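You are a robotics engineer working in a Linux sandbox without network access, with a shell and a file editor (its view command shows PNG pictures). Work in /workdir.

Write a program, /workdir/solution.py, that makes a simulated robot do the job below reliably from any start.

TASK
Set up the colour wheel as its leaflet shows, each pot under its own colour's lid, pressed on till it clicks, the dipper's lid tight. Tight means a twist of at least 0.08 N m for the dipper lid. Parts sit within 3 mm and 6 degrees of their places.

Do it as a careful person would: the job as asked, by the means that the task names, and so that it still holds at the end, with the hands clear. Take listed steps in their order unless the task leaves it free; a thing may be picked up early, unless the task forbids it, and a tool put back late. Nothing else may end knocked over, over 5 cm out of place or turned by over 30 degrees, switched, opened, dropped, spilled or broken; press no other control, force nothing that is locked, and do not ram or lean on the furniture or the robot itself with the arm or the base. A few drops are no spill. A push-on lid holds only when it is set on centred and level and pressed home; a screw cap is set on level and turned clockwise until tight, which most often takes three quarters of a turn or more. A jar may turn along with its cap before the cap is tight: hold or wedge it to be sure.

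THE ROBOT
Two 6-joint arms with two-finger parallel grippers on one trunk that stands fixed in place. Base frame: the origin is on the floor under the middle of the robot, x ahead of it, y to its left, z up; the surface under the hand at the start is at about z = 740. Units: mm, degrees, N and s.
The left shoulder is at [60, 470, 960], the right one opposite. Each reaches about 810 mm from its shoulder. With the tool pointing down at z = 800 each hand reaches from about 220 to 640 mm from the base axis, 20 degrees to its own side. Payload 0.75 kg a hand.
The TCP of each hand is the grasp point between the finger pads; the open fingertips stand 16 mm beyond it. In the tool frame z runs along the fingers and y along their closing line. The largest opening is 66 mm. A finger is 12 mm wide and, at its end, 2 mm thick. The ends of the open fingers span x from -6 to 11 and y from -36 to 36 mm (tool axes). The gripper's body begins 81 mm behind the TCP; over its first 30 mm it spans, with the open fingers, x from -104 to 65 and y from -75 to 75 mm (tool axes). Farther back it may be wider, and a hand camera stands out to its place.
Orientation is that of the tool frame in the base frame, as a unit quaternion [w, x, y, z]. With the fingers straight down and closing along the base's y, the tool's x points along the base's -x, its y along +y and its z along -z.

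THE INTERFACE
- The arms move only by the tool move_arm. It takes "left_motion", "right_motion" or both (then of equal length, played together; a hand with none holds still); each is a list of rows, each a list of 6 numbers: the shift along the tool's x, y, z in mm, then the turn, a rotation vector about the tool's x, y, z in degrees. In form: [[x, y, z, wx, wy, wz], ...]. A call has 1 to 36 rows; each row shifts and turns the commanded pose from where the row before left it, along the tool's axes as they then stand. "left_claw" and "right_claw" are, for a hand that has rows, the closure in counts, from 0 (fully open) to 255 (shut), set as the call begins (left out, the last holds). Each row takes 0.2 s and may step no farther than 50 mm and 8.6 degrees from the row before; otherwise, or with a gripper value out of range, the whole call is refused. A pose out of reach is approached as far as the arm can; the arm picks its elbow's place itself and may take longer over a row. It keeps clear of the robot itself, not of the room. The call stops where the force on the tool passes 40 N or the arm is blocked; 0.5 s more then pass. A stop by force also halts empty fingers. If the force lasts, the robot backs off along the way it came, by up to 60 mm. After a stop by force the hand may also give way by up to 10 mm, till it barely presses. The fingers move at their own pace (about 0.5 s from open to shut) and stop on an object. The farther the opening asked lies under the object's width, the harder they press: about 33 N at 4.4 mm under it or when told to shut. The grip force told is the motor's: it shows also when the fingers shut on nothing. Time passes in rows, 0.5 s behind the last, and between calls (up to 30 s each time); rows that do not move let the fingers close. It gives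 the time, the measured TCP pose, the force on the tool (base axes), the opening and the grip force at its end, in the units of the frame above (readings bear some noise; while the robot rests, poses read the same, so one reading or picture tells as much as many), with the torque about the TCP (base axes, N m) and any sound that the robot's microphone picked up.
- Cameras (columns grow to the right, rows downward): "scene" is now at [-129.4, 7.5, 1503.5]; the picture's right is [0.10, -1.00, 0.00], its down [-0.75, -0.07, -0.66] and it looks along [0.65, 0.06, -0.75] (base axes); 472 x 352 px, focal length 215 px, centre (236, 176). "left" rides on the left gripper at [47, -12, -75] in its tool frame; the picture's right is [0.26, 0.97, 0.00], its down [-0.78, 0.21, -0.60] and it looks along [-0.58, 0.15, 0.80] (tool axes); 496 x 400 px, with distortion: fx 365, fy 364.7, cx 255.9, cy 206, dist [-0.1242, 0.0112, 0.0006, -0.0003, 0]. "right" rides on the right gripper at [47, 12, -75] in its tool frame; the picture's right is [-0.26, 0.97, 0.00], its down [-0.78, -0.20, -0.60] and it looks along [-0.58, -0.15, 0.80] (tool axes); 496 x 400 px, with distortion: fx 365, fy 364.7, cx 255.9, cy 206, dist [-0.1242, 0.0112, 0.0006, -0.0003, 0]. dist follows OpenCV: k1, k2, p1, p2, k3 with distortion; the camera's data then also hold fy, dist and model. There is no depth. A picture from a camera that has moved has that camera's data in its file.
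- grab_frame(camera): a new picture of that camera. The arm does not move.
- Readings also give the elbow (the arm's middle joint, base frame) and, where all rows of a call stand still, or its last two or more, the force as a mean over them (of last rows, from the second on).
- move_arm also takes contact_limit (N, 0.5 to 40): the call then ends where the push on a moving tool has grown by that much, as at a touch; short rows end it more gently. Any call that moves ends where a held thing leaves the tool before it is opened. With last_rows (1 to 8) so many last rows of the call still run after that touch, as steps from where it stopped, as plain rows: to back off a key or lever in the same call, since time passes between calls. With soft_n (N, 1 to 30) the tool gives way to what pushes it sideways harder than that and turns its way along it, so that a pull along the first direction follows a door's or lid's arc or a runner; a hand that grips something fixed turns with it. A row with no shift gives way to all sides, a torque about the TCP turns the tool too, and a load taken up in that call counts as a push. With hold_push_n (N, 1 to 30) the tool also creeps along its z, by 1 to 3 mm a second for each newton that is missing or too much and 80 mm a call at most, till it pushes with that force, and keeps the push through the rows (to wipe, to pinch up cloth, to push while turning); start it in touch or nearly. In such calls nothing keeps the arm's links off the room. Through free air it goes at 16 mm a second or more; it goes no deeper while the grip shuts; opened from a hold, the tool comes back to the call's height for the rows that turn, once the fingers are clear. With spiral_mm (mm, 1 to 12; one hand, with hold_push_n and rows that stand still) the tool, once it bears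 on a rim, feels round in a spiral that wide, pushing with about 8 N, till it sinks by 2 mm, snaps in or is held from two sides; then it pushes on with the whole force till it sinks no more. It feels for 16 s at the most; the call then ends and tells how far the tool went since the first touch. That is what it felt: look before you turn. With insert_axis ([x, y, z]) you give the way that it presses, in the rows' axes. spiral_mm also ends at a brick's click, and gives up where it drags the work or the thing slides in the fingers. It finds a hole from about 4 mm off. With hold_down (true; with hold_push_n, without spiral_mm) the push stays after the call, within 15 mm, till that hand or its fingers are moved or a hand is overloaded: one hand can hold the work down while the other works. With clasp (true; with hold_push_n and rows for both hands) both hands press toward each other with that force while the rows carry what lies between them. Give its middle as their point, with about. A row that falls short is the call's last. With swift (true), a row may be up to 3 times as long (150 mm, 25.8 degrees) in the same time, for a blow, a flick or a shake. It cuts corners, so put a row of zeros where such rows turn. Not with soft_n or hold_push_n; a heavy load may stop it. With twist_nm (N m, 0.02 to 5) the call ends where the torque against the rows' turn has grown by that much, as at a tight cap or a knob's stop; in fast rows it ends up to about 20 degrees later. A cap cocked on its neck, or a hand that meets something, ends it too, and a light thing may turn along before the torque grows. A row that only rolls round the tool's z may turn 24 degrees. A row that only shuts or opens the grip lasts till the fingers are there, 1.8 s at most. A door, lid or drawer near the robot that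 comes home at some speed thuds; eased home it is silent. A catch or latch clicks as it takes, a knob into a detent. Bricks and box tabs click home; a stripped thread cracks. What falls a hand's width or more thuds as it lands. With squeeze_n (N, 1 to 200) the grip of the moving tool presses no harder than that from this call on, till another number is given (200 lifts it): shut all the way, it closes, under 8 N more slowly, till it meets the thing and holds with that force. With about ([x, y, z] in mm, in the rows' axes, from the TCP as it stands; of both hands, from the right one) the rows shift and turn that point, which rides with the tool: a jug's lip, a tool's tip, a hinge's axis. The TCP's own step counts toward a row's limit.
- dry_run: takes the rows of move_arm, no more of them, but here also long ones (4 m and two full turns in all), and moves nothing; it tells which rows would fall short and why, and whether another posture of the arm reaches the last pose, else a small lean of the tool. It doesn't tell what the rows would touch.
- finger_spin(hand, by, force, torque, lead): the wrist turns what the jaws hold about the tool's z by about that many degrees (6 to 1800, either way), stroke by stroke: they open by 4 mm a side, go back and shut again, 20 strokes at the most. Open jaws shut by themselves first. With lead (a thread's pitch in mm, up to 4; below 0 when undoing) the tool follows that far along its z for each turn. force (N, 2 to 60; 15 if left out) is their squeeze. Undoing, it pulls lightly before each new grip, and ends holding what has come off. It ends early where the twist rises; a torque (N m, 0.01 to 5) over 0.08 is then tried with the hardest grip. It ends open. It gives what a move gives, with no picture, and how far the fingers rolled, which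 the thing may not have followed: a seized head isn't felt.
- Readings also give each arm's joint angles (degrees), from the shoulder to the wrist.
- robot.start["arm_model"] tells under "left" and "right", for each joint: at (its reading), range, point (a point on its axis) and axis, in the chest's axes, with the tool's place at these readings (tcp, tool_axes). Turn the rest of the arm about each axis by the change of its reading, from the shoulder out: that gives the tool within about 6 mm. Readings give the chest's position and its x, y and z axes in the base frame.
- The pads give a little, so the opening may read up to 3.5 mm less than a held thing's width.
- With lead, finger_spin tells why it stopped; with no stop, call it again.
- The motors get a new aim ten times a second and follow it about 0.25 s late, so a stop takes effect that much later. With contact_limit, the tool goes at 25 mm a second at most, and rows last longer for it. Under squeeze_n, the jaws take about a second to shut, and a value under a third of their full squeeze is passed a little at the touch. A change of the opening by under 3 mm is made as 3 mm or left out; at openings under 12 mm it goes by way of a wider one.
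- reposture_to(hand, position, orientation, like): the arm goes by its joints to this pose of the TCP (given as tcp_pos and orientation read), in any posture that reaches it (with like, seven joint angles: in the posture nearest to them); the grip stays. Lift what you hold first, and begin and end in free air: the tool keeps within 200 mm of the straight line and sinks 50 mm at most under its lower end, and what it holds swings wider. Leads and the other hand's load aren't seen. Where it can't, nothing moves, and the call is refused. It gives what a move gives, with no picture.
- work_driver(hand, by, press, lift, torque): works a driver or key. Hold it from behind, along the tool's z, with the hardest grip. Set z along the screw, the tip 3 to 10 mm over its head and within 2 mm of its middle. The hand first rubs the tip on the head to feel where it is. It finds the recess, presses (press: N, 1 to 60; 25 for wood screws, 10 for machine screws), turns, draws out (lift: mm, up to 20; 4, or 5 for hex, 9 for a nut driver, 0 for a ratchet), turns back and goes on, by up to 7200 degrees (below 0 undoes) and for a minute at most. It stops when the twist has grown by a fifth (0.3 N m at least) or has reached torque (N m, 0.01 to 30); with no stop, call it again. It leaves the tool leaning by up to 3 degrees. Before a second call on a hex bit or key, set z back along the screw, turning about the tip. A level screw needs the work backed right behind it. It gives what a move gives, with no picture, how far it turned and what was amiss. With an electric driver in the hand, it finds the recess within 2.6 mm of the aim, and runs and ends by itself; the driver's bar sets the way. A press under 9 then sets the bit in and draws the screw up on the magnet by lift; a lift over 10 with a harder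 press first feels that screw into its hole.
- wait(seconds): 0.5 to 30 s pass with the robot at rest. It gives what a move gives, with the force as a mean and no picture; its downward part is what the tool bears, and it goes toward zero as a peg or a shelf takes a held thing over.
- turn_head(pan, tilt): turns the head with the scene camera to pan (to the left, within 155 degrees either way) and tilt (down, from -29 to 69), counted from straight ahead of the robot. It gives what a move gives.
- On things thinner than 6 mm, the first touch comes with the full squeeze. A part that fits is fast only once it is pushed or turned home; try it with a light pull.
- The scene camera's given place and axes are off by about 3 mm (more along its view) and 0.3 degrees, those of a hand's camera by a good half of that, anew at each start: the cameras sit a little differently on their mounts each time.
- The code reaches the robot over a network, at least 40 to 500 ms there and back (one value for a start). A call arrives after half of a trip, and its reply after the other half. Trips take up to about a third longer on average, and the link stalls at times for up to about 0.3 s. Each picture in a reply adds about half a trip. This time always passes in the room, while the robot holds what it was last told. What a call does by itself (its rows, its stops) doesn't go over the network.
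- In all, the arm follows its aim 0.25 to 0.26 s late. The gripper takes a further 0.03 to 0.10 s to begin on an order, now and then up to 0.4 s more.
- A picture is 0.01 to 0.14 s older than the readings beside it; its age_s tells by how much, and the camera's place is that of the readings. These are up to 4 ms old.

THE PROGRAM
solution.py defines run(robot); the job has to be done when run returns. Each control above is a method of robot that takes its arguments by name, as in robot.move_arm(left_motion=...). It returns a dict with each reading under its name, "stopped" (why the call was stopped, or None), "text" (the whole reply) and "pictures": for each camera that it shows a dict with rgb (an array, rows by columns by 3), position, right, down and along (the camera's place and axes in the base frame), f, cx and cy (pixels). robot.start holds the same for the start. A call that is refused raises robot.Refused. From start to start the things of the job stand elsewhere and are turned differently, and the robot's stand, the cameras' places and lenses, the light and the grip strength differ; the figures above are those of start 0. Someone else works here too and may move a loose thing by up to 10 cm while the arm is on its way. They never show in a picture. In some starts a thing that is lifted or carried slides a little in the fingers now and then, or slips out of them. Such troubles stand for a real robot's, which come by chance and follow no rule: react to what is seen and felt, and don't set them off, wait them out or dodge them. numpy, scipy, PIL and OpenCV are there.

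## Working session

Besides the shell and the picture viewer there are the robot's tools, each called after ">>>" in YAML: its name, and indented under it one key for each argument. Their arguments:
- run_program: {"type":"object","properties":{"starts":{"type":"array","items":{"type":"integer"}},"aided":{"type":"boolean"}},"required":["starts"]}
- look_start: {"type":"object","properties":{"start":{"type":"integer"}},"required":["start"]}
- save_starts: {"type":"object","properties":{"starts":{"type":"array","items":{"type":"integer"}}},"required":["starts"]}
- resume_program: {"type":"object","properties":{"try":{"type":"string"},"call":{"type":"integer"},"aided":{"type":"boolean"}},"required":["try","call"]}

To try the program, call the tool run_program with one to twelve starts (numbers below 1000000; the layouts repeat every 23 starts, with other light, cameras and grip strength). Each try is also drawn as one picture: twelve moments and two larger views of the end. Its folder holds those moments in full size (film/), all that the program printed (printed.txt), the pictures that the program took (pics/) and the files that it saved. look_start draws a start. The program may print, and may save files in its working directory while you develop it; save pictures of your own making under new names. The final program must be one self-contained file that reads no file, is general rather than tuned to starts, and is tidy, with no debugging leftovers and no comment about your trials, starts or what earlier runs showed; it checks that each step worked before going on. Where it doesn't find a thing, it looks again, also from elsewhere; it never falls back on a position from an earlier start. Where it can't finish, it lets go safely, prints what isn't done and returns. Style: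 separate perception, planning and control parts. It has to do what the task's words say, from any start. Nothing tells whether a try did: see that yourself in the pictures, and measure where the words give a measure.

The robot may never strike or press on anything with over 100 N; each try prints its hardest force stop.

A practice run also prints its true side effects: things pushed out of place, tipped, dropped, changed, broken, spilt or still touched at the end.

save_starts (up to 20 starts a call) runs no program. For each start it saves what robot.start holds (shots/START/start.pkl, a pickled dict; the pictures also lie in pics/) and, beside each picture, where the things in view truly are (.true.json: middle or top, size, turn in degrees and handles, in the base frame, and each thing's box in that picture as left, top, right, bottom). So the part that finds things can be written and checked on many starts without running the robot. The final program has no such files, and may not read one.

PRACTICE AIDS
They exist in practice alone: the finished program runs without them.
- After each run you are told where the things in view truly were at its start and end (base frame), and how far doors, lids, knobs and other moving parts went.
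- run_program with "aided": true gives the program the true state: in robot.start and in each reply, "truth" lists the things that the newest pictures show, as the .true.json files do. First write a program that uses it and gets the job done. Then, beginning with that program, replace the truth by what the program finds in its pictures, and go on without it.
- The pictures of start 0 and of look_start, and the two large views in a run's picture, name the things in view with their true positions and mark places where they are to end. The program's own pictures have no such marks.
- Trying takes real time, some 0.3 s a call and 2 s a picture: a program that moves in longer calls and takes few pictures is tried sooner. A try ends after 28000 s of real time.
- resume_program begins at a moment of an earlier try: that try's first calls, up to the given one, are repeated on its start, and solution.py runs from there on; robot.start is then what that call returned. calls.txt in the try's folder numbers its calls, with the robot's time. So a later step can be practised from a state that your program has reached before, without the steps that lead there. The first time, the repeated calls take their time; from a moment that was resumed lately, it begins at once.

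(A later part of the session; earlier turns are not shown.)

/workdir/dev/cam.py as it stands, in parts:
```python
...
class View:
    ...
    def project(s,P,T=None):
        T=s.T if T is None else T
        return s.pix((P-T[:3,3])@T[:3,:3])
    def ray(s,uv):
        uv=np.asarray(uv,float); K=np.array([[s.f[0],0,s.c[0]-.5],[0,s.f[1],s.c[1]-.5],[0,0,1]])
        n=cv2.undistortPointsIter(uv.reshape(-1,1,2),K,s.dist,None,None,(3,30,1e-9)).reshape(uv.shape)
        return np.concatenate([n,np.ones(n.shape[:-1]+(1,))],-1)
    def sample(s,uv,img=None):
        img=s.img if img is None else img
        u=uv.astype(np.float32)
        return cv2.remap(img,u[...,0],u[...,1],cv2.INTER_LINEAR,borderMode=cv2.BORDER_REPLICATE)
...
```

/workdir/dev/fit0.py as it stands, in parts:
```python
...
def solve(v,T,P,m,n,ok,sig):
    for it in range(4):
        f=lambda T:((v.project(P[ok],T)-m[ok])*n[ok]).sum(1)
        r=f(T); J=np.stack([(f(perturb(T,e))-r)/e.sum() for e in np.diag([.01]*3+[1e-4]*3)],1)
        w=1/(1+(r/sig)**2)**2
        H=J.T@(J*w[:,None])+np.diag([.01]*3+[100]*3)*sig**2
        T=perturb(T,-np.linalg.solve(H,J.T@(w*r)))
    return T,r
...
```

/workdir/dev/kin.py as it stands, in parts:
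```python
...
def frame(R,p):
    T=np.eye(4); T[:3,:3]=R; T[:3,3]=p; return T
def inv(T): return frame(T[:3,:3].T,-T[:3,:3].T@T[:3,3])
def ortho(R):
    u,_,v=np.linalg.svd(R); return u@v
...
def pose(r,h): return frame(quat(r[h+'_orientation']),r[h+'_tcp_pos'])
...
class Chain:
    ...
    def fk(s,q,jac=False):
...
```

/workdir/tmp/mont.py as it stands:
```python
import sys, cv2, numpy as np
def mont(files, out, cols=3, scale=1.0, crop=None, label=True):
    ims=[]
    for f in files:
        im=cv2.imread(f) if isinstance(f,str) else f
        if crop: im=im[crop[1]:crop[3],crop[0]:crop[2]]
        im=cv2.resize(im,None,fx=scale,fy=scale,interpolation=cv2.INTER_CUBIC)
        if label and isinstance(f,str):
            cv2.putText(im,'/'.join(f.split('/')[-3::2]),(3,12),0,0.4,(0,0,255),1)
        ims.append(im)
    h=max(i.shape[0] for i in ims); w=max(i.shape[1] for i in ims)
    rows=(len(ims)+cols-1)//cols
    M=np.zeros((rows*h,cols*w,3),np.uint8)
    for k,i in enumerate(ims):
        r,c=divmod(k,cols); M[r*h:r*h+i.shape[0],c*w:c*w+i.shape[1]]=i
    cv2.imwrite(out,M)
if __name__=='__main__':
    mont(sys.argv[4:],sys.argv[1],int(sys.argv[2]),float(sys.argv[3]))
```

>>> run_program:
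  starts: [3,10]
  aided: true

```text
start 3: the program ran to its end; ended at 176 s after 142 calls; force stops 0; side effects: none; picture: runs/006_start3/film.png
truly, at the start (base frame, mm): colour wheel disc middle [510.0, -40.0, 760.0], turned -90.0 degrees; yellow paint pot middle [415.0, 315.0, 769.0], turned 128.0 degrees; orange paint pot middle [551.0, 138.0, 769.0], turned 114.0 degrees; red paint pot middle [370.0, 237.0, 757.0], turned -160.0 degrees; pink paint pot middle [629.0, 108.0, 769.0], turned 173.0 degrees; purple paint pot middle [351.0, 164.0, 757.0], turned 152.0 degrees; blue paint pot middle [484.0, 247.0, 769.0], turned 85.0 degrees; teal paint pot middle [473.0, 114.0, 769.0], turned 145.0 degrees; green paint pot middle [407.0, 93.0, 769.0], turned -66.0 degrees; water dipper middle [636.0, 190.0, 777.0], turned 73.0 degrees; yellow pot lid middle [399.0, -341.0, 757.0], turned 136.0 degrees; orange pot lid middle [509.0, -367.0, 757.0], turned 70.0 degrees; red pot lid middle [659.0, -186.0, 757.0], turned 177.0 degrees; pink pot lid middle [433.0, -190.0, 757.0], turned -90.0 degrees; purple pot lid middle [665.0, -135.0, 757.0], turned 23.0 degrees; blue pot lid middle [296.0, -191.0, 745.0], turned 151.0 degrees
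truly, at the end (base frame, mm): colour wheel disc middle [510.0, -40.0, 760.0], turned -90.0 degrees; yellow paint pot middle [415.0, 315.0, 769.0], turned 128.0 degrees; orange paint pot middle [551.0, 138.0, 769.0], turned 114.0 degrees; red paint pot middle [370.0, 237.0, 757.0], turned -160.0 degrees; pink paint pot middle [629.0, 108.0, 769.0], turned 173.0 degrees; purple paint pot middle [351.0, 164.0, 757.0], turned 152.0 degrees; blue paint pot middle [484.0, 247.0, 769.0], turned 85.0 degrees; teal paint pot middle [473.0, 114.0, 769.0], turned 145.0 degrees; green paint pot middle [407.0, 93.0, 769.0], turned -66.0 degrees; water dipper middle [636.0, 190.0, 777.0], turned 73.0 degrees; yellow pot lid middle [399.0, -341.0, 757.0], turned 136.0 degrees; orange pot lid middle [509.0, -367.0, 757.0], turned 70.0 degrees; red pot lid middle [659.0, -186.0, 757.0], turned 177.0 degrees; pink pot lid middle [433.0, -190.0, 757.0], turned -90.0 degrees; purple pot lid middle [665.0, -135.0, 757.0], turned 23.0 degrees; blue pot lid middle [296.0, -191.0, 745.0], turned 151.0 degrees
.7  -0.12 -0.14 -0.38] [ 1.5 -2.7 -3.2] 65.9 [3.1, -4.3, -0.3]
claw0 94.9 [ 0.17  0.71 -0.5  -0.12 -0.04 -0.38] [ 0.8 -1.9 -2.9] 65.9 [3.7, -2.7, -1.8]
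claw40 96.8 [ 0.17  0.61 -0.2  -0.12 -0.14 -0.38] [ 0.2 -1.4 -3.3] 56.2 [3.7, -3.5, -0.9]
claw80 98.7 [ 0.17  0.61 -0.2  -0.02 -0.14 -0.38] [ 0.  -1.3 -3.2] 45.0 [2.3, -2.4, -0.6]
claw100 100.6 [ 0.07  0.51 -0.2   0.08 -0.14 -0.38] [-0.1 -1.3 -3.1] 40.0 [1.8, -2.9, 0.6]
claw120 102.5 [ 0.07  0.51 -0.2  -0.02  0.16 -0.18] [-0.6 -0.5 -2.9] 34.9 [0.4, 0.1, -1.2]
claw140 104.2 [ 0.07  0.51 -0.2   0.08  0.16 -0.18] [-0.8 -0.7 -2.7] 29.9 [1.2, -2.4, -0.8]
claw160 105.9 [ 0.07  0.51 -0.2  -0.02 -0.14 -0.18] [ 0.1 -1.  -2.7] 24.8 [2.6, -3.8, -0.2]
claw200 107.6 [ 0.07  0.41 -0.2  -0.02  0.06  0.02] [-0.3 -0.5 -2.4] 14.0 [1.6, -2.9, -0.5]
claw230 109.5 [ 0.07  0.41 -0.1  -0.02  0.06  0.02] [-0.5 -0.6 -2.3] 6.1 [1.5, -2.5, -1.1]
claw255 111.4 [ 0.07  0.41 -0.1   0.08  0.06 -0.08] [-0.6 -0.6 -2.2] 0.0 [2.5, -3.7, -0.4]
claw128 113.4 [ 0.07  0.41 -0.1   0.18 -0.14 -0.08] [-0.5 -1.  -2.1] 33.1 [1.6, -3.2, 0.0]
claw0 115.2 [ 0.07  0.31 -0.1   0.18  0.06 -0.08] [-0.7 -0.5 -2. ] 65.9 [0.6, -0.6, -0.6]
park 117.7 [ 0.08  0.49 -0.19  0.6  -0.54 -0.18] [ 1.9 -3.  -1.2] 65.9 [2.4, -1.8, 0.5]
base 152.0 [ 0.35  1.27 -0.8  -0.21  0.58 -0.04] [-1.5  2.6 -8. ] 65.9 [3.1, 3.1, -1.0]
wood 153.7 [-0.34  0.69 -0.09 -0.52 -0.55  0.02] [ 4.1 -1.  -4.7] 65.9 [3.9, 3.4, -1.3]
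claw0 155.1 [-0.24  0.69 -0.09 -0.52 -0.25  0.22] [ 3.2 -1.8 -4.7] 65.9 [3.0, 2.6, -1.5]
claw40 157.0 [-0.24  0.69 -0.09 -0.42 -0.25  0.22] [ 2.8 -1.4 -4.7] 56.2 [2.8, 3.1, -0.6]
claw80 158.9 [-0.24  0.59 -0.09 -0.42  0.05  0.22] [ 2.  -2.2 -4.3] 45.0 [1.5, 1.3, -1.3]
claw100 160.6 [-0.24  0.59 -0.09 -0.22  0.05  0.02] [ 1.5 -1.9 -4.2] 40.0 [2.7, 3.7, -0.7]
claw120 162.3 [-0.24  0.59  0.01 -0.32 -0.35  0.12] [ 2.1 -1.2 -4.2] 34.9 [2.6, 4.0, 0.1]
claw140 164.0 [-0.24  0.59  0.01 -0.32 -0.05  0.22] [ 1.5 -2.2 -4.2] 29.9 [1.2, 1.3, -0.9]
claw160 165.9 [-0.24  0.49  0.01 -0.12 -0.05  0.22] [ 1.1 -1.8 -4. ] 24.8 [1.5, 1.2, -1.0]
claw200 167.9 [-0.24  0.49  0.01 -0.32 -0.05  0.22] [ 1.5 -2.2 -3.9] 14.0 [2.0, 1.7, -0.4]
claw230 169.8 [-0.14  0.49  0.01 -0.22 -0.05  0.22] [ 1.1 -1.9 -3.7] 6.1 [0.9, 1.3, -0.5]
claw255 171.5 [-0.14  0.49  0.01 -0.32 -0.15  0.22] [ 1.5 -1.8 -3.7] 0.0 [1.9, 2.0, -0.4]
claw128 173.5 [-0.14  0.39  0.01 -0.32  0.05  0.22] [ 1.  -1.9 -3.5] 33.1 [0.2, 0.3, -1.2]
claw0 175.4 [-0.14  0.39  0.01 -0.12 -0.05  0.22] [ 0.8 -1.4 -3.4] 65.9 [1.0, 2.4, -0.3]

start 10: the program ran to its end; ended at 201 s after 142 calls; force stops 0; side effects: none; picture: runs/006_start10/film.png
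truly, at the start (base frame, mm): colour wheel disc middle [510.0, -90.0, 760.0], turned -90.0 degrees; yellow paint pot middle [487.0, 179.0, 769.0], turned -108.0 degrees; orange paint pot middle [565.0, 104.0, 769.0], turned -30.0 degrees; red paint pot middle [492.0, 282.0, 769.0], turned 132.0 degrees; pink paint pot middle [623.0, 69.0, 769.0], turned 74.0 degrees; purple paint pot middle [420.0, 96.0, 769.0], turned -167.0 degrees; blue paint pot middle [367.0, 213.0, 757.0], turned 99.0 degrees; teal paint pot middle [352.0, -202.0, 757.0], turned -14.0 degrees; green paint pot middle [428.0, 271.0, 769.0], turned -38.0 degrees; water dipper middle [633.0, 136.0, 777.0], turned 100.0 degrees; yellow pot lid middle [423.0, -462.0, 757.0], turned -152.0 degrees; orange pot lid middle [289.0, -320.0, 745.0], turned -141.0 degrees; red pot lid middle [667.0, -201.0, 757.0], turned -30.0 degrees; pink pot lid middle [351.0, -305.0, 745.0], turned 5.0 degrees; purple pot lid middle [623.0, -314.0, 757.0], turned -159.0 degrees; blue pot lid middle [449.0, -288.0, 757.0], turned -19.0 degrees
truly, at the end (base frame, mm): colour wheel disc middle [510.0, -90.0, 760.0], turned -90.0 degrees; yellow paint pot middle [487.0, 179.0, 769.0], turned -108.0 degrees; orange paint pot middle [565.0, 104.0, 769.0], turned -30.0 degrees; red paint pot middle [492.0, 282.0, 769.0], turned 132.0 degrees; pink paint pot middle [623.0, 69.0, 769.0], turned 74.0 degrees; purple paint pot middle [420.0, 96.0, 769.0], turned -167.0 degrees; blue paint pot middle [367.0, 213.0, 757.0], turned 99.0 degrees; teal paint pot middle [352.0, -202.0, 757.0], turned -14.0 degrees; green paint pot middle [428.0, 271.0, 769.0], turned -38.0 degrees; water dipper middle [633.0, 136.0, 777.0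], turned 100.0 degrees; yellow pot lid middle [423.0, -462.0, 757.0], turned -152.0 degrees; orange pot lid middle [289.0, -320.0, 745.0], turned -141.0 degrees; red pot lid middle [667.0, -201.0, 757.0], turned -30.0 degrees; pink pot lid middle [351.0, -305.0, 745.0], turned 5.0 degrees; purple pot lid middle [623.0, -314.0, 757.0], turned -159.0 degrees; blue pot lid middle [449.0, -288.0, 757.0], turned -19.0 degrees
0.38] [ 1.  -3.7 -2.9] 65.9 [4.0, -4.4, -1.7]
claw0 105.5 [ 0.16  0.8  -0.49  0.08 -0.06 -0.28] [ 0.2 -2.8 -3.1] 65.9 [3.6, -5.1, -1.5]
claw40 107.8 [ 0.16  0.7  -0.49  0.08  0.24 -0.28] [-0.5 -1.9 -3. ] 56.2 [1.6, -2.3, -0.8]
claw80 110.1 [ 0.16  0.6  -0.29  0.08 -0.26 -0.18] [ 0.  -2.4 -3.2] 45.0 [3.5, -4.3, -0.8]
claw100 112.1 [ 0.16  0.6  -0.29  0.08  0.04 -0.18] [-0.6 -1.5 -3.1] 40.0 [0.9, -1.6, -0.9]
claw120 114.4 [ 0.16  0.5  -0.19  0.08 -0.36 -0.18] [-0.1 -1.9 -3.3] 34.9 [3.1, -3.1, -1.1]
claw140 116.6 [ 0.16  0.5  -0.09  0.08  0.14 -0.18] [-1.  -0.7 -3. ] 29.9 [1.1, -2.2, -0.8]
claw160 118.8 [ 0.16  0.5  -0.09  0.08 -0.26 -0.08] [-0.3 -1.5 -2.8] 24.8 [1.5, -3.4, -1.3]
claw200 121.1 [ 0.16  0.4  -0.09  0.08  0.14 -0.08] [-1.  -0.3 -2.7] 14.0 [1.0, -0.5, -0.1]
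claw230 123.3 [ 0.16  0.4  -0.09  0.08 -0.16 -0.08] [-0.3 -0.9 -2.5] 6.1 [2.6, -2.2, -0.6]
claw255 125.6 [ 0.06  0.4  -0.09  0.08  0.34 -0.08] [-1.3  0.  -2.3] 0.0 [-1.1, -0.4, -1.3]
claw128 128.0 [ 0.06  0.3  -0.09  0.08 -0.16 -0.08] [-0.1 -1.2 -1.9] 33.1 [1.3, -3.4, -0.2]
claw0 130.3 [ 0.06  0.3  -0.09  0.08  0.04 -0.08] [-0.5 -0.7 -1.8] 65.9 [0.7, -1.6, -1.6]
park 133.1 [ 0.27  0.48  0.32  0.6  -1.25 -0.18] [ 1.3 -4.1 -4.1] 65.9 [4.1, -2.4, 0.4]
base 173.8 [ 0.2   1.06 -0.83  0.2   0.62  0.35] [-0.1  2.7 -5.1] 65.9 [4.6, 3.4, -1.5]
wood 175.3 [-0.03  0.69  0.8  -0.12 -0.63 -0.08] [-1.5 -2.9 -8.5] 65.9 [0.0, 1.1, -2.2]
claw0 177.0 [-0.03  0.59  0.7  -0.12 -0.53 -0.08] [-1.6 -2.9 -8. ] 65.9 [0.3, 1.4, -2.3]
claw40 179.2 [-0.03  0.49  0.7   0.18 -0.33 -0.08] [-2.4 -2.4 -7. ] 56.2 [0.3, 1.3, -2.0]
claw80 181.5 [-0.03  0.49  0.4   0.18 -0.23 -0.08] [-1.7 -1.7 -5.5] 45.0 [1.0, 2.3, -1.1]
claw100 183.6 [-0.03  0.39  0.4   0.18 -0.03 -0.08] [-2.  -2.  -5.2] 40.0 [-0.2, -0.4, -1.1]
claw120 185.6 [-0.03  0.39  0.3   0.18  0.17 -0.08] [-2.5 -2.1 -4.9] 34.9 [-0.9, -0.5, -1.3]
claw140 187.6 [-0.03  0.39  0.3   0.18 -0.03 -0.08] [-1.8 -1.5 -4.4] 29.9 [0.0, -0.1, -1.9]
claw160 189.8 [-0.03  0.39  0.3   0.18  0.07 -0.08] [-1.7 -1.4 -4. ] 24.8 [-1.1, -0.5, -0.6]
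claw200 192.1 [-0.03  0.39  0.2   0.18  0.17 -0.08] [-1.4 -1.2 -3.7] 14.0 [-0.2, -0.8, -0.7]
claw230 194.1 [-0.03  0.39  0.2   0.18  0.17 -0.08] [-1.3 -0.9 -3.4] 6.1 [-0.1, 0.4, -1.6]
claw255 196.3 [-0.03  0.29  0.2   0.18  0.07 -0.08] [-1.3 -0.7 -3.1] 0.0 [1.0, 0.5, -1.5]
claw128 198.6 [-0.03  0.29  0.2   0.18 -0.03 -0.08] [-1.1 -0.5 -3. ] 33.1 [0.7, 1.2, -0.5]
claw0 200.9 [ 0.07  0.29  0.2   0.18 -0.13 -0.08] [-0.9 -0.2 -2.9] 65.9 [1.4, 2.2, 0.2]
```

```bash
cd /workdir; sed -n 2,34p runs/006_start3/printed.txt | cut -c1-90; for s in 3 10; do python3 tmp/an3.py runs/006_start$s | sed -n 4p; python3 tmp/an4.py runs/006_start$s | grep -A2 -E "^off\+sag $|mount \[ 4[0-9]" | grep -v "^\[\[\|^ \["; done
```

```text
base 35.6 [-0.28  1.24 -0.93  0.1   1.05 -0.45] [ 1.2  2.3 -8.2] 65.9 [5.9, -6.3, -1.1]
wait 36.8 [-0.18  1.14 -0.63  0.1   0.65 -0.45] [ 1.4  1.9 -8.2] 65.9 [6.2, -6.7, -1.1]
wait 37.9 [-0.18  1.14 -0.63 -0.    0.65 -0.45] [ 1.3  1.9 -8.1] 65.9 [4.2, -5.7, -1.2]
wait 39.1 [-0.18  1.04 -0.63 -0.    0.65 -0.45] [ 1.2  2.  -8. ] 65.9 [5.0, -6.0, -1.1]
wait 40.2 [-0.18  1.04 -0.53 -0.    0.65 -0.45] [ 1.1  2.  -7.9] 65.9 [4.6, -4.0, -1.4]
wait10 50.9 [-0.18  0.84 -0.43 -0.    0.55 -0.35] [ 0.3  1.9 -6.5] 65.9 [2.4, -3.1, -1.2]
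zero1 51.8 [-0.18  0.84 -0.43 -0.    0.55 -0.35] [ 0.3  1.9 -6.4] 65.9 [3.0, -2.8, -1.0]
zero1 52.6 [-0.18  0.74 -0.33 -0.    0.55 -0.35] [ 0.3  1.9 -6.3] 65.9 [2.9, -3.2, -1.5]
zero1 53.5 [-0.18  0.74 -0.33 -0.    0.55 -0.35] [ 0.2  1.8 -6.1] 65.9 [3.2, -3.1, -1.0]
zero1 54.4 [-0.18  0.74 -0.33 -0.    0.55 -0.35] [ 0.2  1.8 -6. ] 65.9 [2.5, -2.8, -1.3]
zero1 55.3 [-0.18  0.74 -0.33 -0.    0.55 -0.35] [ 0.6  2.1 -5.8] 65.9 [2.3, -3.9, 0.2]
zero6 57.1 [-0.18  0.74 -0.33 -0.    0.55 -0.35] [ 0.6  2.1 -5.6] 65.9 [2.8, -1.6, -1.5]
zero6 59.0 [-0.18  0.64 -0.33 -0.    0.55 -0.35] [ 0.5  2.  -5.4] 65.9 [2.0, -2.0, -1.1]
zero6 60.9 [-0.08  0.64 -0.33 -0.    0.55 -0.35] [ 0.3  2.  -5.3] 65.9 [1.9, -2.5, -0.5]
zero6 62.7 [-0.08  0.64 -0.33 -0.    0.55 -0.35] [ 0.3  2.  -5.1] 65.9 [2.2, -2.2, 0.3]
up 63.6 [-0.08  1.21  0.23 -0.    0.32 -0.35] [ -1.8   3.6 -14.3] 65.9 [-0.2, 0.0, -1.2]
down1 64.5 [-0.08 -0.16 -0.73 -0.    0.65 -0.35] [ 2.  -0.5  5.5] 65.9 [1.8, -1.5, 2.2]
up 65.3 [-0.08  1.11  0.63 -0.    0.02 -0.35] [ -2.3   4.3 -15.9] 65.9 [-0.5, -0.1, -1.3]
down1 66.2 [-0.08 -0.26 -0.63 -0.    0.65 -0.25] [ 1.9 -0.4  6.3] 65.9 [1.7, -1.2, 2.0]
up 67.0 [-0.08  1.01  0.83 -0.    0.02 -0.35] [ -3.   5. -15.] 65.9 [-0.2, -0.7, -2.5]
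down1 67.9 [-0.08 -0.46 -0.43 -0.    0.45 -0.25] [ 1.7 -0.2  6.9] 65.9 [0.6, -0.8, 2.3]
up 69.2 [-0.08  0.91  0.03 -0.    0.32 -0.35] [-0.6  2.4 -9.6] 65.9 [-1.3, 1.1, -1.7]
down3 70.5 [-0.08 -0.26 -0.93 -0.    0.65 -0.25] [ 2.7 -1.1  7.8] 65.9 [0.5, 0.7, 2.4]
up 71.7 [-0.08  1.21 -0.07 -0.    0.32 -0.25] [ -0.9   2.4 -12.1] 65.9 [-0.4, 1.2, -3.1]
down3 73.0 [-0.08 -0.06 -1.13 -0.    0.75 -0.25] [ 2.9 -1.8  7.1] 65.9 [1.1, -0.8, 1.5]
up 74.3 [-0.08  1.31 -0.27 -0.    0.42 -0.25] [ -0.5   1.8 -11.9] 65.9 [-0.7, 1.4, -1.6]
down3 75.5 [-0.08 -0.06 -1.03 -0.    0.65 -0.25] [ 2.8 -1.9  6.8] 65.9 [0.1, -0.9, 2.2]
up 78.2 [-0.08  1.31  0.13 -0.    0.22 -0.25] [ -1.7   3.2 -14.4] 65.9 [-0.6, 0.6, -3.4]
down10 80.9 [-0.08  0.04 -1.13 -0.1   0.65 -0.25] [ 3.  -2.1  6.5] 65.9 [0.8, -0.1, 2.1]
up 83.6 [-0.08  1.31  0.13 -0.    0.32 -0.25] [ -2.1   3.4 -15.1] 65.9 [0.3, 0.2, -3.3]
down10 86.2 [-0.08 -0.06 -0.83 -0.1   0.55 -0.25] [ 2.1 -1.3  5.1] 65.9 [0.5, -0.3, 0.8]
up 88.9 [-0.08  1.31  0.33 -0.1   0.12 -0.25] [ -2.2   3.3 -15.3] 65.9 [0.0, -0.9, -2.1]
down10 91.5 [-0.08 -0.16 -0.83 -0.1   0.55 -0.25] [ 2.  -1.4  5.6] 65.9 [0.0, -0.7, 1.2]
{'ring': np.float64(68.0), 'hole': np.float64(16.46), 'hex': np.float64(24.66), 'rim': np.float64(102.39), 'dring': np.float64(93.56), 'dot': np.float64(5.98)}
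left mount [ 47.93 -12.29 -74.67] [0.21 0.3  0.16]
--
off+sag 
  off [-0.74  0.2  -0.09  2.09  0.54 -2.04] mount [-0.62 -1.62 -1.94 -0.33 -0.    0.02] scale 0.45 sag [-0.   -0.01 -0.1   0.21  0.04  0.  ] dir [0. 0. 0. 0. 0. 0.] 
  rms [0.2  0.38 0.51 0.1  0.06 0.08]
--
right mount [ 46.2   12.61 -76.27] [0.17 0.34 0.21]
--
off+sag 
  off [ 1.02  0.18 -0.09 -2.44 -0.49 -1.27] mount [ 0.48 -2.17  1.91 -0.13  0.1   0.06] scale 0.81 sag [ 0.   -0.03  0.02 -0.32  0.1  -0.  ] dir [0. 0. 0. 0. 0. 0.] 
  rms [0.34 0.36 0.54 0.07 0.11 0.06]
{'ring': np.float64(68.0), 'hole': np.float64(16.5), 'hex': np.float64(24.71), 'rim': np.float64(102.29), 'dring': np.float64(93.51), 'dot': np.float64(6.02)}
left mount [ 47.46 -13.03 -74.66] [0.29 0.22 0.15]
--
off+sag 
  off [-0.24 -0.69  1.83  0.86 -1.06  5.01] mount [-0.57 -4.28 -3.33 -0.34 -0.06 -0.05] scale 0.26 sag [ 0.    0.03 -0.32  0.58  0.41 -0.  ] dir [0. 0. 0. 0. 0. 0.] 
  rms [0.25 0.46 0.4  0.06 0.1  0.07]
--
right mount [ 47.07  13.37 -76.24] [0.25 0.17 0.16]
--
off+sag 
  off [-1.11  0.72 -0.44  2.21  2.09 -0.66] mount [-2.63  0.57  0.94 -0.28  0.19  0.2 ] scale 0.64 sag [ 0.   -0.05 -0.02  0.19 -0.98  0.01] dir [0. 0. 0. 0. 0. 0.] 
  rms [0.5  0.78 0.38 0.09 0.11 0.08]
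```

```bash
cd /workdir; cat > tmp/an5.py <<'E'
import sys; sys.path.insert(0,'dev'); sys.path.insert(0,'tmp')
from cam import *
from mont import mont
np.set_printoptions(precision=2,suppress=True,linewidth=200)
ims=[]
for s in range(12):
    S=pickle.load(open(f'shots/{s}/start.pkl','rb'))
    o=''
    for h in('left','right'):
        p=S['pictures'][h]; v=View(p); M=inv(pose(S,h))@v.T
        o+=f" {h} {M[:3,3]} {M[:3,2].round(3)} f{p['f']} {p['cx']} {p['cy']} w{S[h+'_gripper_width']}"
    print(s,o,S['pictures']['scene']['f'],S['pictures']['scene']['position'])
    if s<8:
        im=S['pictures']['left']['rgb'][:,:,::-1]
        a=np.hstack([im[80:150,100:160],im[140:210,345:405]]); ims.append(a)
mont(ims,'tmp/a.png',4,4)
L=pickle.load(open('runs/006_start3/log.pkl','rb'))
mont([np.uint8(255*(e['pic']['rgb'][:,:,::-1]/255.)**.6) for e in L['log'] if e['tag'] in('claw0','claw80','claw140','claw200','claw255') and e['h']=='left'][:5]+[np.uint8(255*(e['pic']['rgb'][:,:,::-1]/255.)**.6) for e in L['log'] if e['tag'] in('claw140',) and e['h']=='right'],'tmp/b.png',3,1.3)
E
python3 tmp/an5.py
```

```text
0  left [ 47.55 -12.44 -74.77] [-0.58  0.15  0.8 ] f365.0 255.9 206.0 w66.1 right [ 47.83  12.86 -76.1 ] [-0.58 -0.15  0.8 ] f365.0 255.9 206.0 w66.1 215.4 [-129.4    7.5 1503.5]
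1  left [ 46.82 -12.99 -74.77] [-0.58  0.15  0.8 ] f365.0 255.9 206.0 w66.0 right [ 47.29  11.76 -75.98] [-0.57 -0.15  0.8 ] f365.0 255.9 206.0 w66.0 202.8 [-133.8    8.9 1497.7]
2  left [ 46.9  -11.78 -75.05] [-0.58  0.15  0.8 ] f365.0 255.9 206.0 w65.9 right [ 46.29  12.35 -76.16] [-0.57 -0.15  0.8 ] f365.0 255.9 206.0 w65.9 209.7 [-137.6   20.3 1495.9]
3  left [ 47.35 -11.89 -74.79] [-0.58  0.15  0.8 ] f365.0 255.9 206.0 w65.9 right [ 46.25  13.15 -76.53] [-0.58 -0.15  0.8 ] f365.0 255.9 206.0 w65.9 181.4 [-122.3   -0.2 1515.6]
4  left [ 47.32 -12.99 -75.  ] [-0.58  0.15  0.8 ] f365.0 255.9 206.0 w66.1 right [ 47.59  12.67 -75.85] [-0.58 -0.15  0.8 ] f365.0 255.9 206.0 w66.1 199.5 [-139.4  -16.3 1492.5]
5  left [ 46.7  -11.84 -74.58] [-0.58  0.15  0.8 ] f365.0 255.9 206.0 w65.9 right [ 46.12  11.91 -76.29] [-0.58 -0.15  0.8 ] f365.0 255.9 206.0 w65.9 192.4 [-130.5   12.8 1502.9]
6  left [ 47.27 -12.03 -74.57] [-0.58  0.15  0.8 ] f365.0 255.9 206.0 w65.9 right [ 46.51  13.13 -76.16] [-0.58 -0.15  0.8 ] f365.0 255.9 206.0 w65.9 183.0 [-130.5    0.3 1501.4]
7  left [ 46.62 -12.09 -74.89] [-0.57  0.15  0.8 ] f365.0 255.9 206.0 w66.0 right [ 47.12  11.97 -75.91] [-0.58 -0.15  0.8 ] f365.0 255.9 206.0 w66.0 192.2 [-135.3   -8.  1495.6]
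8  left [ 47.53 -12.08 -74.99] [-0.58  0.15  0.8 ] f365.0 255.9 206.0 w66.0 right [ 46.87  12.67 -75.82] [-0.58 -0.15  0.8 ] f365.0 255.9 206.0 w66.0 187.8 [-134.9  -20.  1499.2]
9  left [ 47.88 -12.94 -74.83] [-0.58  0.15  0.8 ] f365.0 255.9 206.0 w65.9 right [ 47.61  13.12 -76.09] [-0.58 -0.15  0.8 ] f365.0 255.9 206.0 w65.9 189.0 [-132.4  -17.  1501.5]
10  left [ 47.62 -12.68 -74.91] [-0.58  0.15  0.8 ] f365.0 255.9 206.0 w65.9 right [ 47.96  13.01 -76.27] [-0.58 -0.15  0.8 ] f365.0 255.9 206.0 w65.9 238.4 [-124.    -7.1 1512.8]
11  left [ 46.92 -13.29 -75.11] [-0.58  0.15  0.8 ] f365.0 255.9 206.0 w65.9 right [ 47.66  12.57 -75.9 ] [-0.58 -0.15  0.8 ] f365.0 255.9 206.0 w65.9 194.3 [-126.4   10.9 1508.9]
```

View /workdir/tmp/a.png

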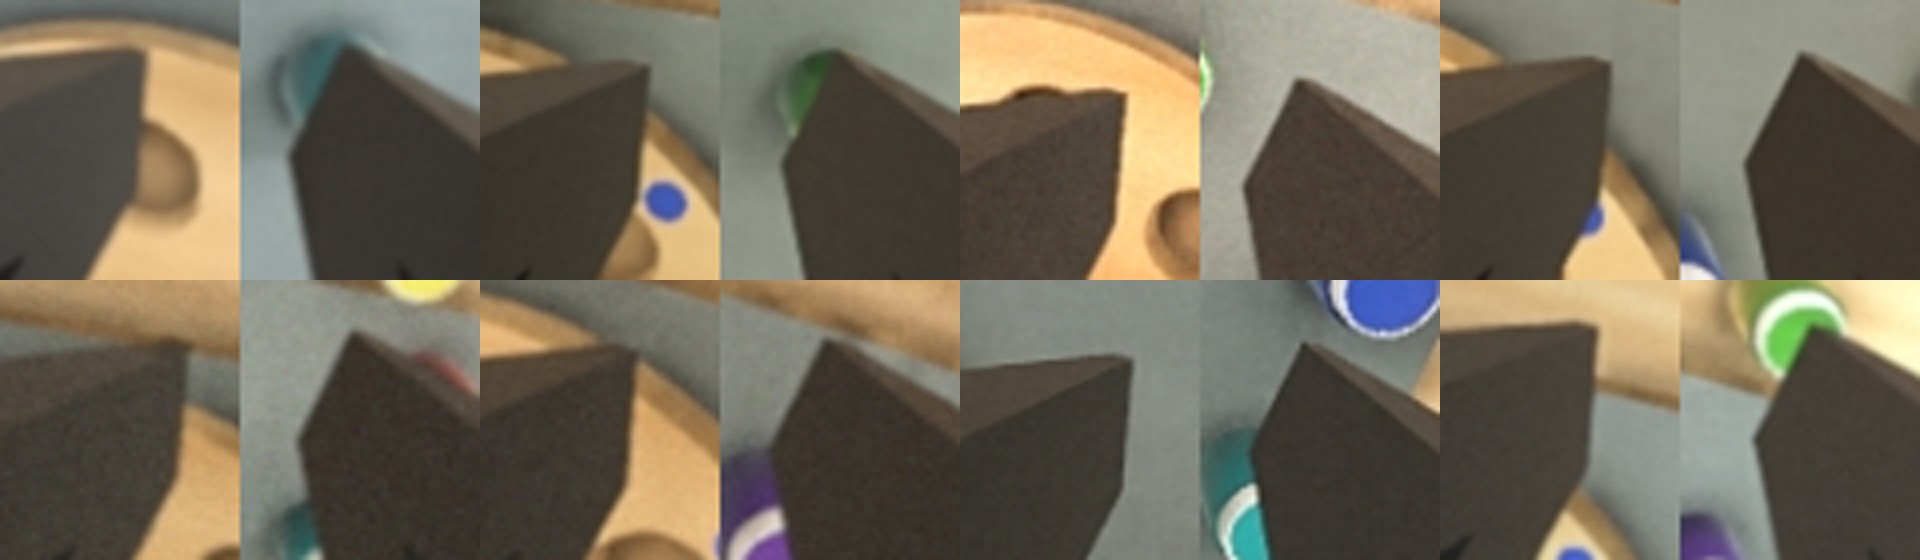

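View /workdir/tmp/b.png

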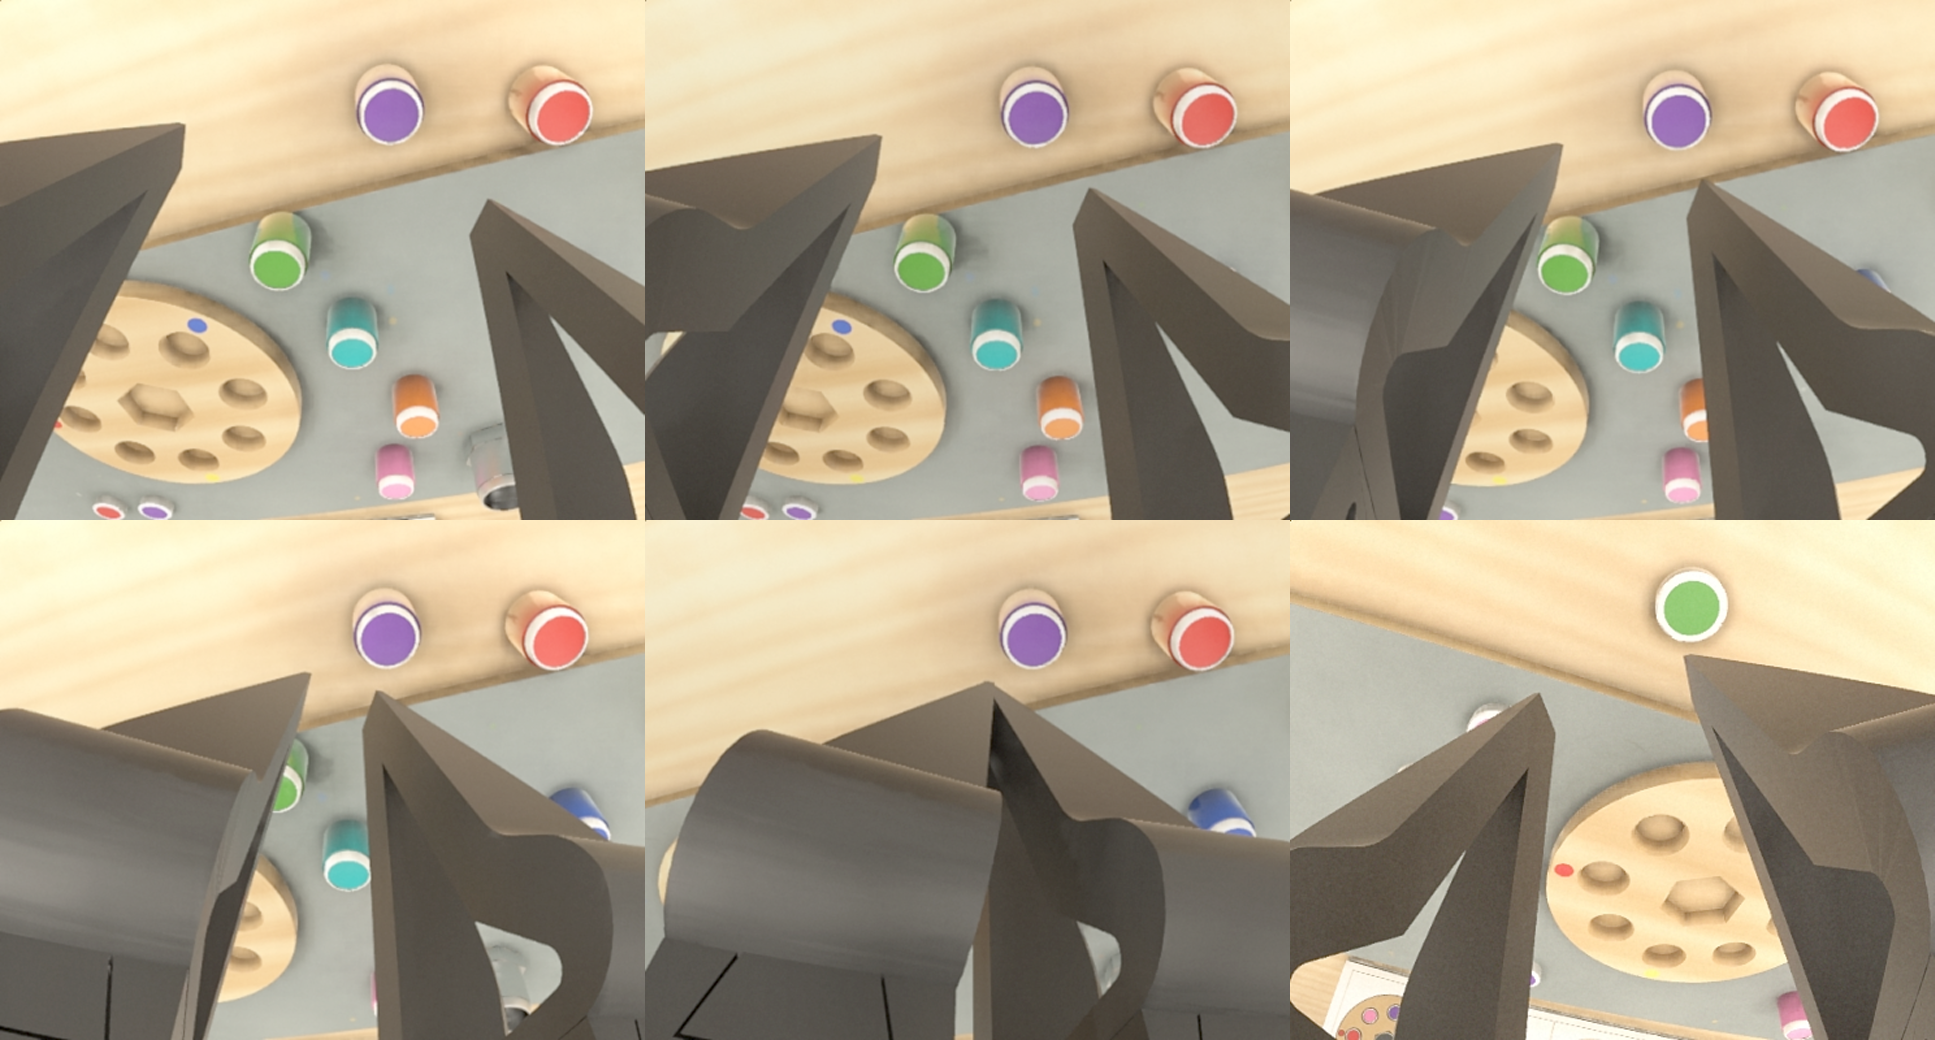

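```bash
cd /workdir; cat > tmp/an6.py <<'E'
import sys; sys.path.insert(0,'dev'); sys.path.insert(0,'tmp')
from cam import *
from scipy.ndimage import gaussian_filter1d
from scipy.optimize import least_squares
np.set_printoptions(precision=3,suppress=True,linewidth=200)
# stiffness
for run in('005_start1','006_start3','006_start10'):
    L=pickle.load(open(f'runs/{run}/log.pkl','rb'))
    for h in('left','right'):
        ch=Chain(L['start'],h); X=[];Y=[]
        for e in L['log']:
            if e['h']!=h: continue
            qm=np.radians(np.array(e['r'][h+'_joint angles'])[ch.idx]); T,J,_,_=ch.fk(qm,True)
            tau=J[:3].T@np.array(e['r'][h+'_force'])/1000+J[3:].T@np.array(e['r'][h+'_moment'])
            X.append(qm-e['q']);Y.append(tau)
        X=np.array(X);Y=np.array(Y)
        F=[np.polyfit(X[:,j],Y[:,j],1) for j in range(6)]
        print(run,h,'kp',np.array([f[0] for f in F]).round(1),'zero',np.degrees([-f[1]/f[0] for f in F]).round(2),'res',np.array([np.std(Y[:,j]-np.polyval(F[j],X[:,j])) for j in range(6)]))
# mean mount
M={h:[] for h in('left','right')}; S=[pickle.load(open(f'shots/{s}/start.pkl','rb')) for s in range(23)]
for s in S:
    for h in M: M[h].append(inv(pose(s,h))@View(s['pictures'][h]).T)
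for h in M:
    m=np.mean(M[h],0); print(h,m[:3],np.std(M[h],0)[:3,3], np.std(M[h],0)[:3,2])
    im=np.median([s['pictures'][h]['rgb'] for s in S],0); cv2.imwrite(f'tmp/med_{h}.png',cv2.resize(np.uint8(255*(im[:,:,::-1]/255)**.6),None,fx=2,fy=2))
    v=View(S[0]['pictures'][h]); m[:3,:3]=ortho(m[:3,:3])
    pts={'left':[(-33,(137,95)),(-33,(135,128)),(-33,(70,258)),(-33,(10,376)),(-33,(104,146)),(33,(372,152)),(33,(358,178)),(33,(376,290)),(33,(394,395)),(33,(386,207))],'right':[]}[h]
    for y,uv in pts:
        d=m[:3,:3]@v.ray(uv); print(y,uv,m[:3,3]+d*(y-m[1,3])/d[1])
E
python3 tmp/an6.py
```

```text
005_start1 left kp [29.  31.8 48.7  1.6 74.3  3.5] zero [ 0.12  0.25 -0.31  0.77  0.18  0.06] res [0.336 0.505 0.944 0.083 0.631 0.035]
005_start1 right kp [ 27.1  27.7 112.1   5.9  65.3   3.2] zero [-0.01 -0.01 -0.08  0.66  0.16 -0.05] res [0.336 0.495 0.898 0.086 0.675 0.042]
006_start3 left kp [22.9 34.6 94.4 19.1 -6.4  7.7] zero [-0.02  0.21 -0.1   0.06 -1.24 -0.1 ] res [0.237 0.757 0.98  0.08  0.843 0.025]
006_start3 right kp [ 26.4 -10.6 121.1  18.5  36.8   3.5] zero [-0.16  1.79  0.08 -0.22  0.35  0.09] res [0.237 0.448 0.974 0.113 0.899 0.038]
006_start10 left kp [30.5 37.4 86.6  3.2 50.3  6.8] zero [-0.17  0.11 -0.14 -0.69  0.24  0.13] res [0.273 0.797 1.149 0.103 0.901 0.029]
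006_start10 right kp [  9.9 -37.1 146.3  -5.5 -23.7   5.1] zero [-0.12  0.9   0.18  0.15 -0.15  0.01] res [0.213 0.403 0.839 0.094 0.965 0.034]
left [[  0.256  -0.776  -0.577  47.119]
 [  0.967   0.206   0.153 -12.475]
 [  0.     -0.596   0.803 -74.797]] [0.44  0.518 0.175] [0.001 0.001 0.001]
-33 (137, 95) [ 10.075 -33.     12.197]
-33 (135, 128) [  0.374 -33.     13.255]
-33 (70, 258) [ -5.029 -33.    -29.829]
-33 (10, 376) [ -5.228 -33.    -52.556]
-33 (104, 146) [  8.208 -33.    -11.625]
33 (372, 152) [ 7.711 33.    18.263]
33 (358, 178) [-1.988 33.    18.906]
33 (376, 290) [-10.936  33.    -17.76 ]
33 (394, 395) [-15.41   33.    -41.779]
33 (386, 207) [ 3.327 33.    -2.753]
right [[ -0.256  -0.776  -0.577  47.178]
 [  0.967  -0.206  -0.153  12.534]
 [ -0.     -0.597   0.803 -76.134]] [0.639 0.541 0.184] [0.001 0.001 0.001]
```

```bash
cd /workdir; cat > tmp/an7.py <<'E'
import sys; sys.path.insert(0,'dev'); sys.path.insert(0,'tmp')
from cam import *
from mont import mont
from scipy.ndimage import gaussian_filter1d
from scipy.optimize import least_squares
np.set_printoptions(precision=2,suppress=True,linewidth=200)
R0={'left':ortho(np.array([[.256,-.776,-.577],[.967,.206,.153],[0,-.596,.803]])),'right':ortho(np.array([[-.256,-.776,-.577],[.967,-.206,-.153],[0,-.596,.803]]))}
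P0={'left':np.array([47.15,-12.5,-74.8]),'right':np.array([47.15,12.5,-76.1])}
D=[]
for s in range(23):
    S=pickle.load(open(f'shots/{s}/start.pkl','rb'))
    for h in R0: D.append((s,h,View(S['pictures'][h]),S[h+'_gripper_width']))
for s in (3,10):
    L=pickle.load(open(f'runs/006_start{s}/log.pkl','rb'))
    for e in L['log']:
        if e['tag'] in('claw40','claw80','claw100','claw120','claw140','claw160'): D.append((s,e['h'],View(e['pic']),e['r'][e['h']+'_gripper_width']))
# g: tip z a, tip z b, inner y, back edge x at z=15, at z=-35, outer (x,y) at z=15, (x,y) at z=-10
g=np.array([18,18,1.,-2.5,-11,8,2,17,14.])
def pts(g,w):
    t=np.linspace(0,1,8)[:,None]; out=[]
    for sg in(-1,1):
        y=w/2+g[2]
        for a,b,dirn in(([0,y,g[0]],[6,y,g[1]],[0,-1,1]),([g[3],y,15],[g[4],y,-35],[-1,-1,0]),([g[5],w/2+g[6],15],[g[7],w/2+g[8],-10],[1,0,1])):
            a=np.array(a)*[1,sg,1]; b=np.array(b)*[1,sg,1]; out.append((a+t*(b-a),np.tile(b-a,(8,1)),np.tile(np.array(dirn)*[1,sg,1],(8,1))))
    return [np.vstack(x) for x in zip(*out)]
keys=sorted({(d[0],d[1]) for d in D}); off=np.zeros((len(keys),3))
for span in(14,10,6,4,3,2):
    obs=[]
    for s,h,v,w in D:
        T=frame(R0[h],P0[h]+off[keys.index((s,h))]); P,Tn,O=pts(g,w)
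        u=v.project(P,T); t=v.project(P+.001*Tn,T)-u; o=v.project(P+.1*O,T)-u
        n=np.stack([t[:,1],-t[:,0]],1); n/=np.linalg.norm(n,axis=1)[:,None]; n*=np.sign((n*o).sum(1))[:,None]
        ss=np.arange(-span-3,span+3.1,.5); I=v.sample(u[:,None]+ss[None,:,None]*n[:,None]).mean(2)
        G=gaussian_filter1d(I,2,axis=1,order=1)[:,6:-6]; i=np.clip(G.argmax(1),1,G.shape[1]-2); r=np.arange(len(u)); a,b,c=G[r,i-1],G[r,i],G[r,i+1]
        d=ss[i+6]+.25*np.clip((a-c)/np.minimum(a-2*b+c,-1e-6),-2,2); obs.append((u+d[:,None]*n,n,b>4))
    for it in range(3):
        H=np.zeros((9+off.size,)*2); gr=np.zeros(9+off.size); rs=[]
        for (s,h,v,w),(m,n,ok) in zip(D,obs):
            k=keys.index((s,h)); f=lambda g,o:((v.project(pts(g,w)[0],frame(R0[h],P0[h]+o))-m)*n).sum(1)[ok]
            r=f(g,off[k]); J=np.stack([(f(g+e,off[k])-r)/.01 for e in np.eye(9)*.01]+[(f(g,off[k]+e)-r)/.01 for e in np.eye(3)*.01],1)
            wt=1/(1+(r/max(.5,span/4))**2); ix=np.r_[0:9,9+3*k:12+3*k]; H[np.ix_(ix,ix)]+=J.T@(J*wt[:,None]); gr[ix]+=J.T@(wt*r); rs.append(r)
        H[9:,9:]+=np.eye(off.size)*.5; gr[9:]+=.5*off.ravel(); H[:9,:9]+=np.eye(9)*.1
        x=-np.linalg.solve(H,gr); g=g+x[:9]; off=off+x[9:].reshape(-1,3)
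    print(span,g,np.median(np.abs(np.concatenate(rs))))
for h in R0: o=off[[k[1]==h for k in keys]]; print(h,o.mean(0),o.std(0))
for k,o in zip(keys,off):
    if k[0] in(1,3,10): print(k,o)
ims=[]
for i in(0,1,50,57):
    s,h,v,w=D[i]; im=cv2.resize(v.rgb[:,:,::-1],None,fx=2,fy=2)
    for p in v.project(pts(g,w)[0],frame(R0[h],P0[h]+off[keys.index((s,h))])): cv2.circle(im,(int(2*p[0]+1),int(2*p[1]+1)),2,(0,0,255),-1)
    ims.append(im)
mont(ims,'tmp/a.png',4,.5)
E
time python3 tmp/an7.py
```

```text
14 [ 18.12  18.14   0.73  -3.51 -12.13   8.43   1.25  13.22  13.45] 1.0997932499135428
10 [ 17.54  17.59   0.46  -2.82 -12.23   8.22   2.88  13.33  13.47] 0.616761670353245
6 [ 17.09  17.06   0.25  -2.37 -12.55   8.23   2.98  13.33  13.61] 0.3790773544439495
4 [ 16.82  16.75   0.12  -2.19 -12.61   8.26   3.01  13.34  13.66] 0.2311300269798104
3 [ 16.72  16.63   0.07  -2.15 -12.6    8.26   3.01  13.35  13.67] 0.1806074897451883
2 [ 16.65  16.57   0.05  -2.14 -12.58   8.27   3.01  13.35  13.69] 0.15456828643773052
left [ 0.24 -0.1  -0.86] [1.25 0.96 1.41]
right [-0.24 -0.07  0.85] [1.53 0.95 1.7 ]
(1, 'left') [ 0.09 -0.22 -0.77]
(1, 'right') [-1.11 -0.17  1.81]
(3, 'left') [-0.03 -0.36 -0.82]
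(3, 'right') [-2.93 -0.27  3.3 ]
(10, 'left') [ 2.81 -0.83 -1.14]
(10, 'right') [-1.05  0.26  1.58]
real	0m3.364s
user	0m3.183s
sys	0m0.319s
```

View /workdir/tmp/a.png

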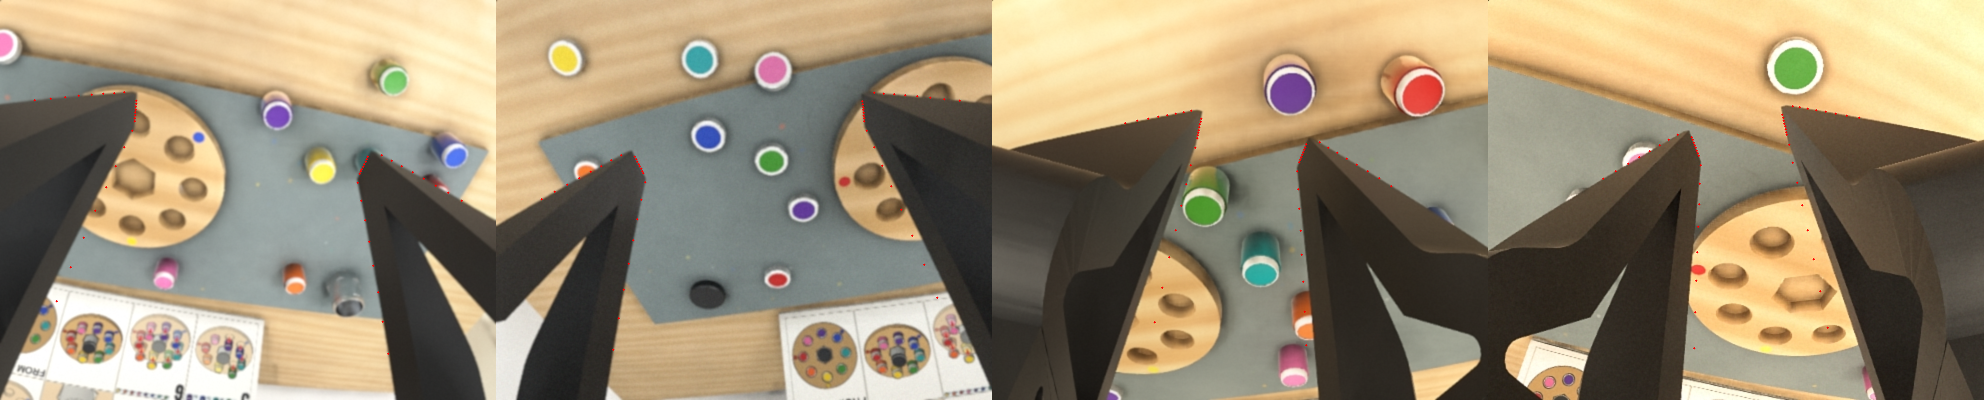

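```bash
cd /workdir; python3 - <<'E'
s=open('tmp/an7.py').read()
s=s.replace("g=np.array([18,18,1.,-2.5,-11,8,2,17,14.])","g=np.array([16.5,16.5,0.,-2.1,-10,8.3,3,13.3,13.7,2.])")
s=s.replace("[g[4],y,-35]","[g[4],y+g[9],-35]").replace("9+off.size","10+off.size").replace("np.eye(9)","np.eye(10)").replace("0:9,9+3*k:12+3*k","0:10,10+3*k:13+3*k").replace("9:","10:").replace(":9",":10")
open('tmp/an7.py','w').write(s)
E
time python3 tmp/an7.py
```

```text
14 [ 16.78  16.76   0.09  -2.18 -18.75   8.26   3.13  13.34  13.8    4.56] 0.19389046302811674
10 [ 16.63  16.58   0.09  -2.26 -20.21   8.22   3.05  13.31  13.71   5.  ] 0.16025552026483758
6 [ 16.6   16.51   0.08  -2.24 -20.2    8.2    3.05  13.3   13.69   5.  ] 0.14889740041036043
4 [ 16.58  16.5    0.08  -2.23 -20.21   8.21   3.04  13.29  13.7    5.01] 0.14262081427337683
3 [ 16.59  16.51   0.08  -2.23 -20.22   8.21   3.04  13.29  13.71   5.02] 0.1412773215463548
2 [ 16.59  16.52   0.07  -2.22 -20.23   8.22   3.03  13.3   13.72   5.03] 0.13946442083989843
left [ 0.23 -0.13 -0.97] [1.27 0.96 1.44]
right [-0.23 -0.02  0.7 ] [1.52 0.96 1.71]
(1, 'left') [ 0.07 -0.28 -0.81]
(1, 'right') [-1.14 -0.12  1.69]
(3, 'left') [-0.01 -0.4  -1.01]
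(3, 'right') [-2.92 -0.25  3.13]
(10, 'left') [ 2.83 -0.83 -1.29]
(10, 'right') [-1.04  0.26  1.44]
real	0m3.317s
user	0m3.323s
sys	0m0.194s
```

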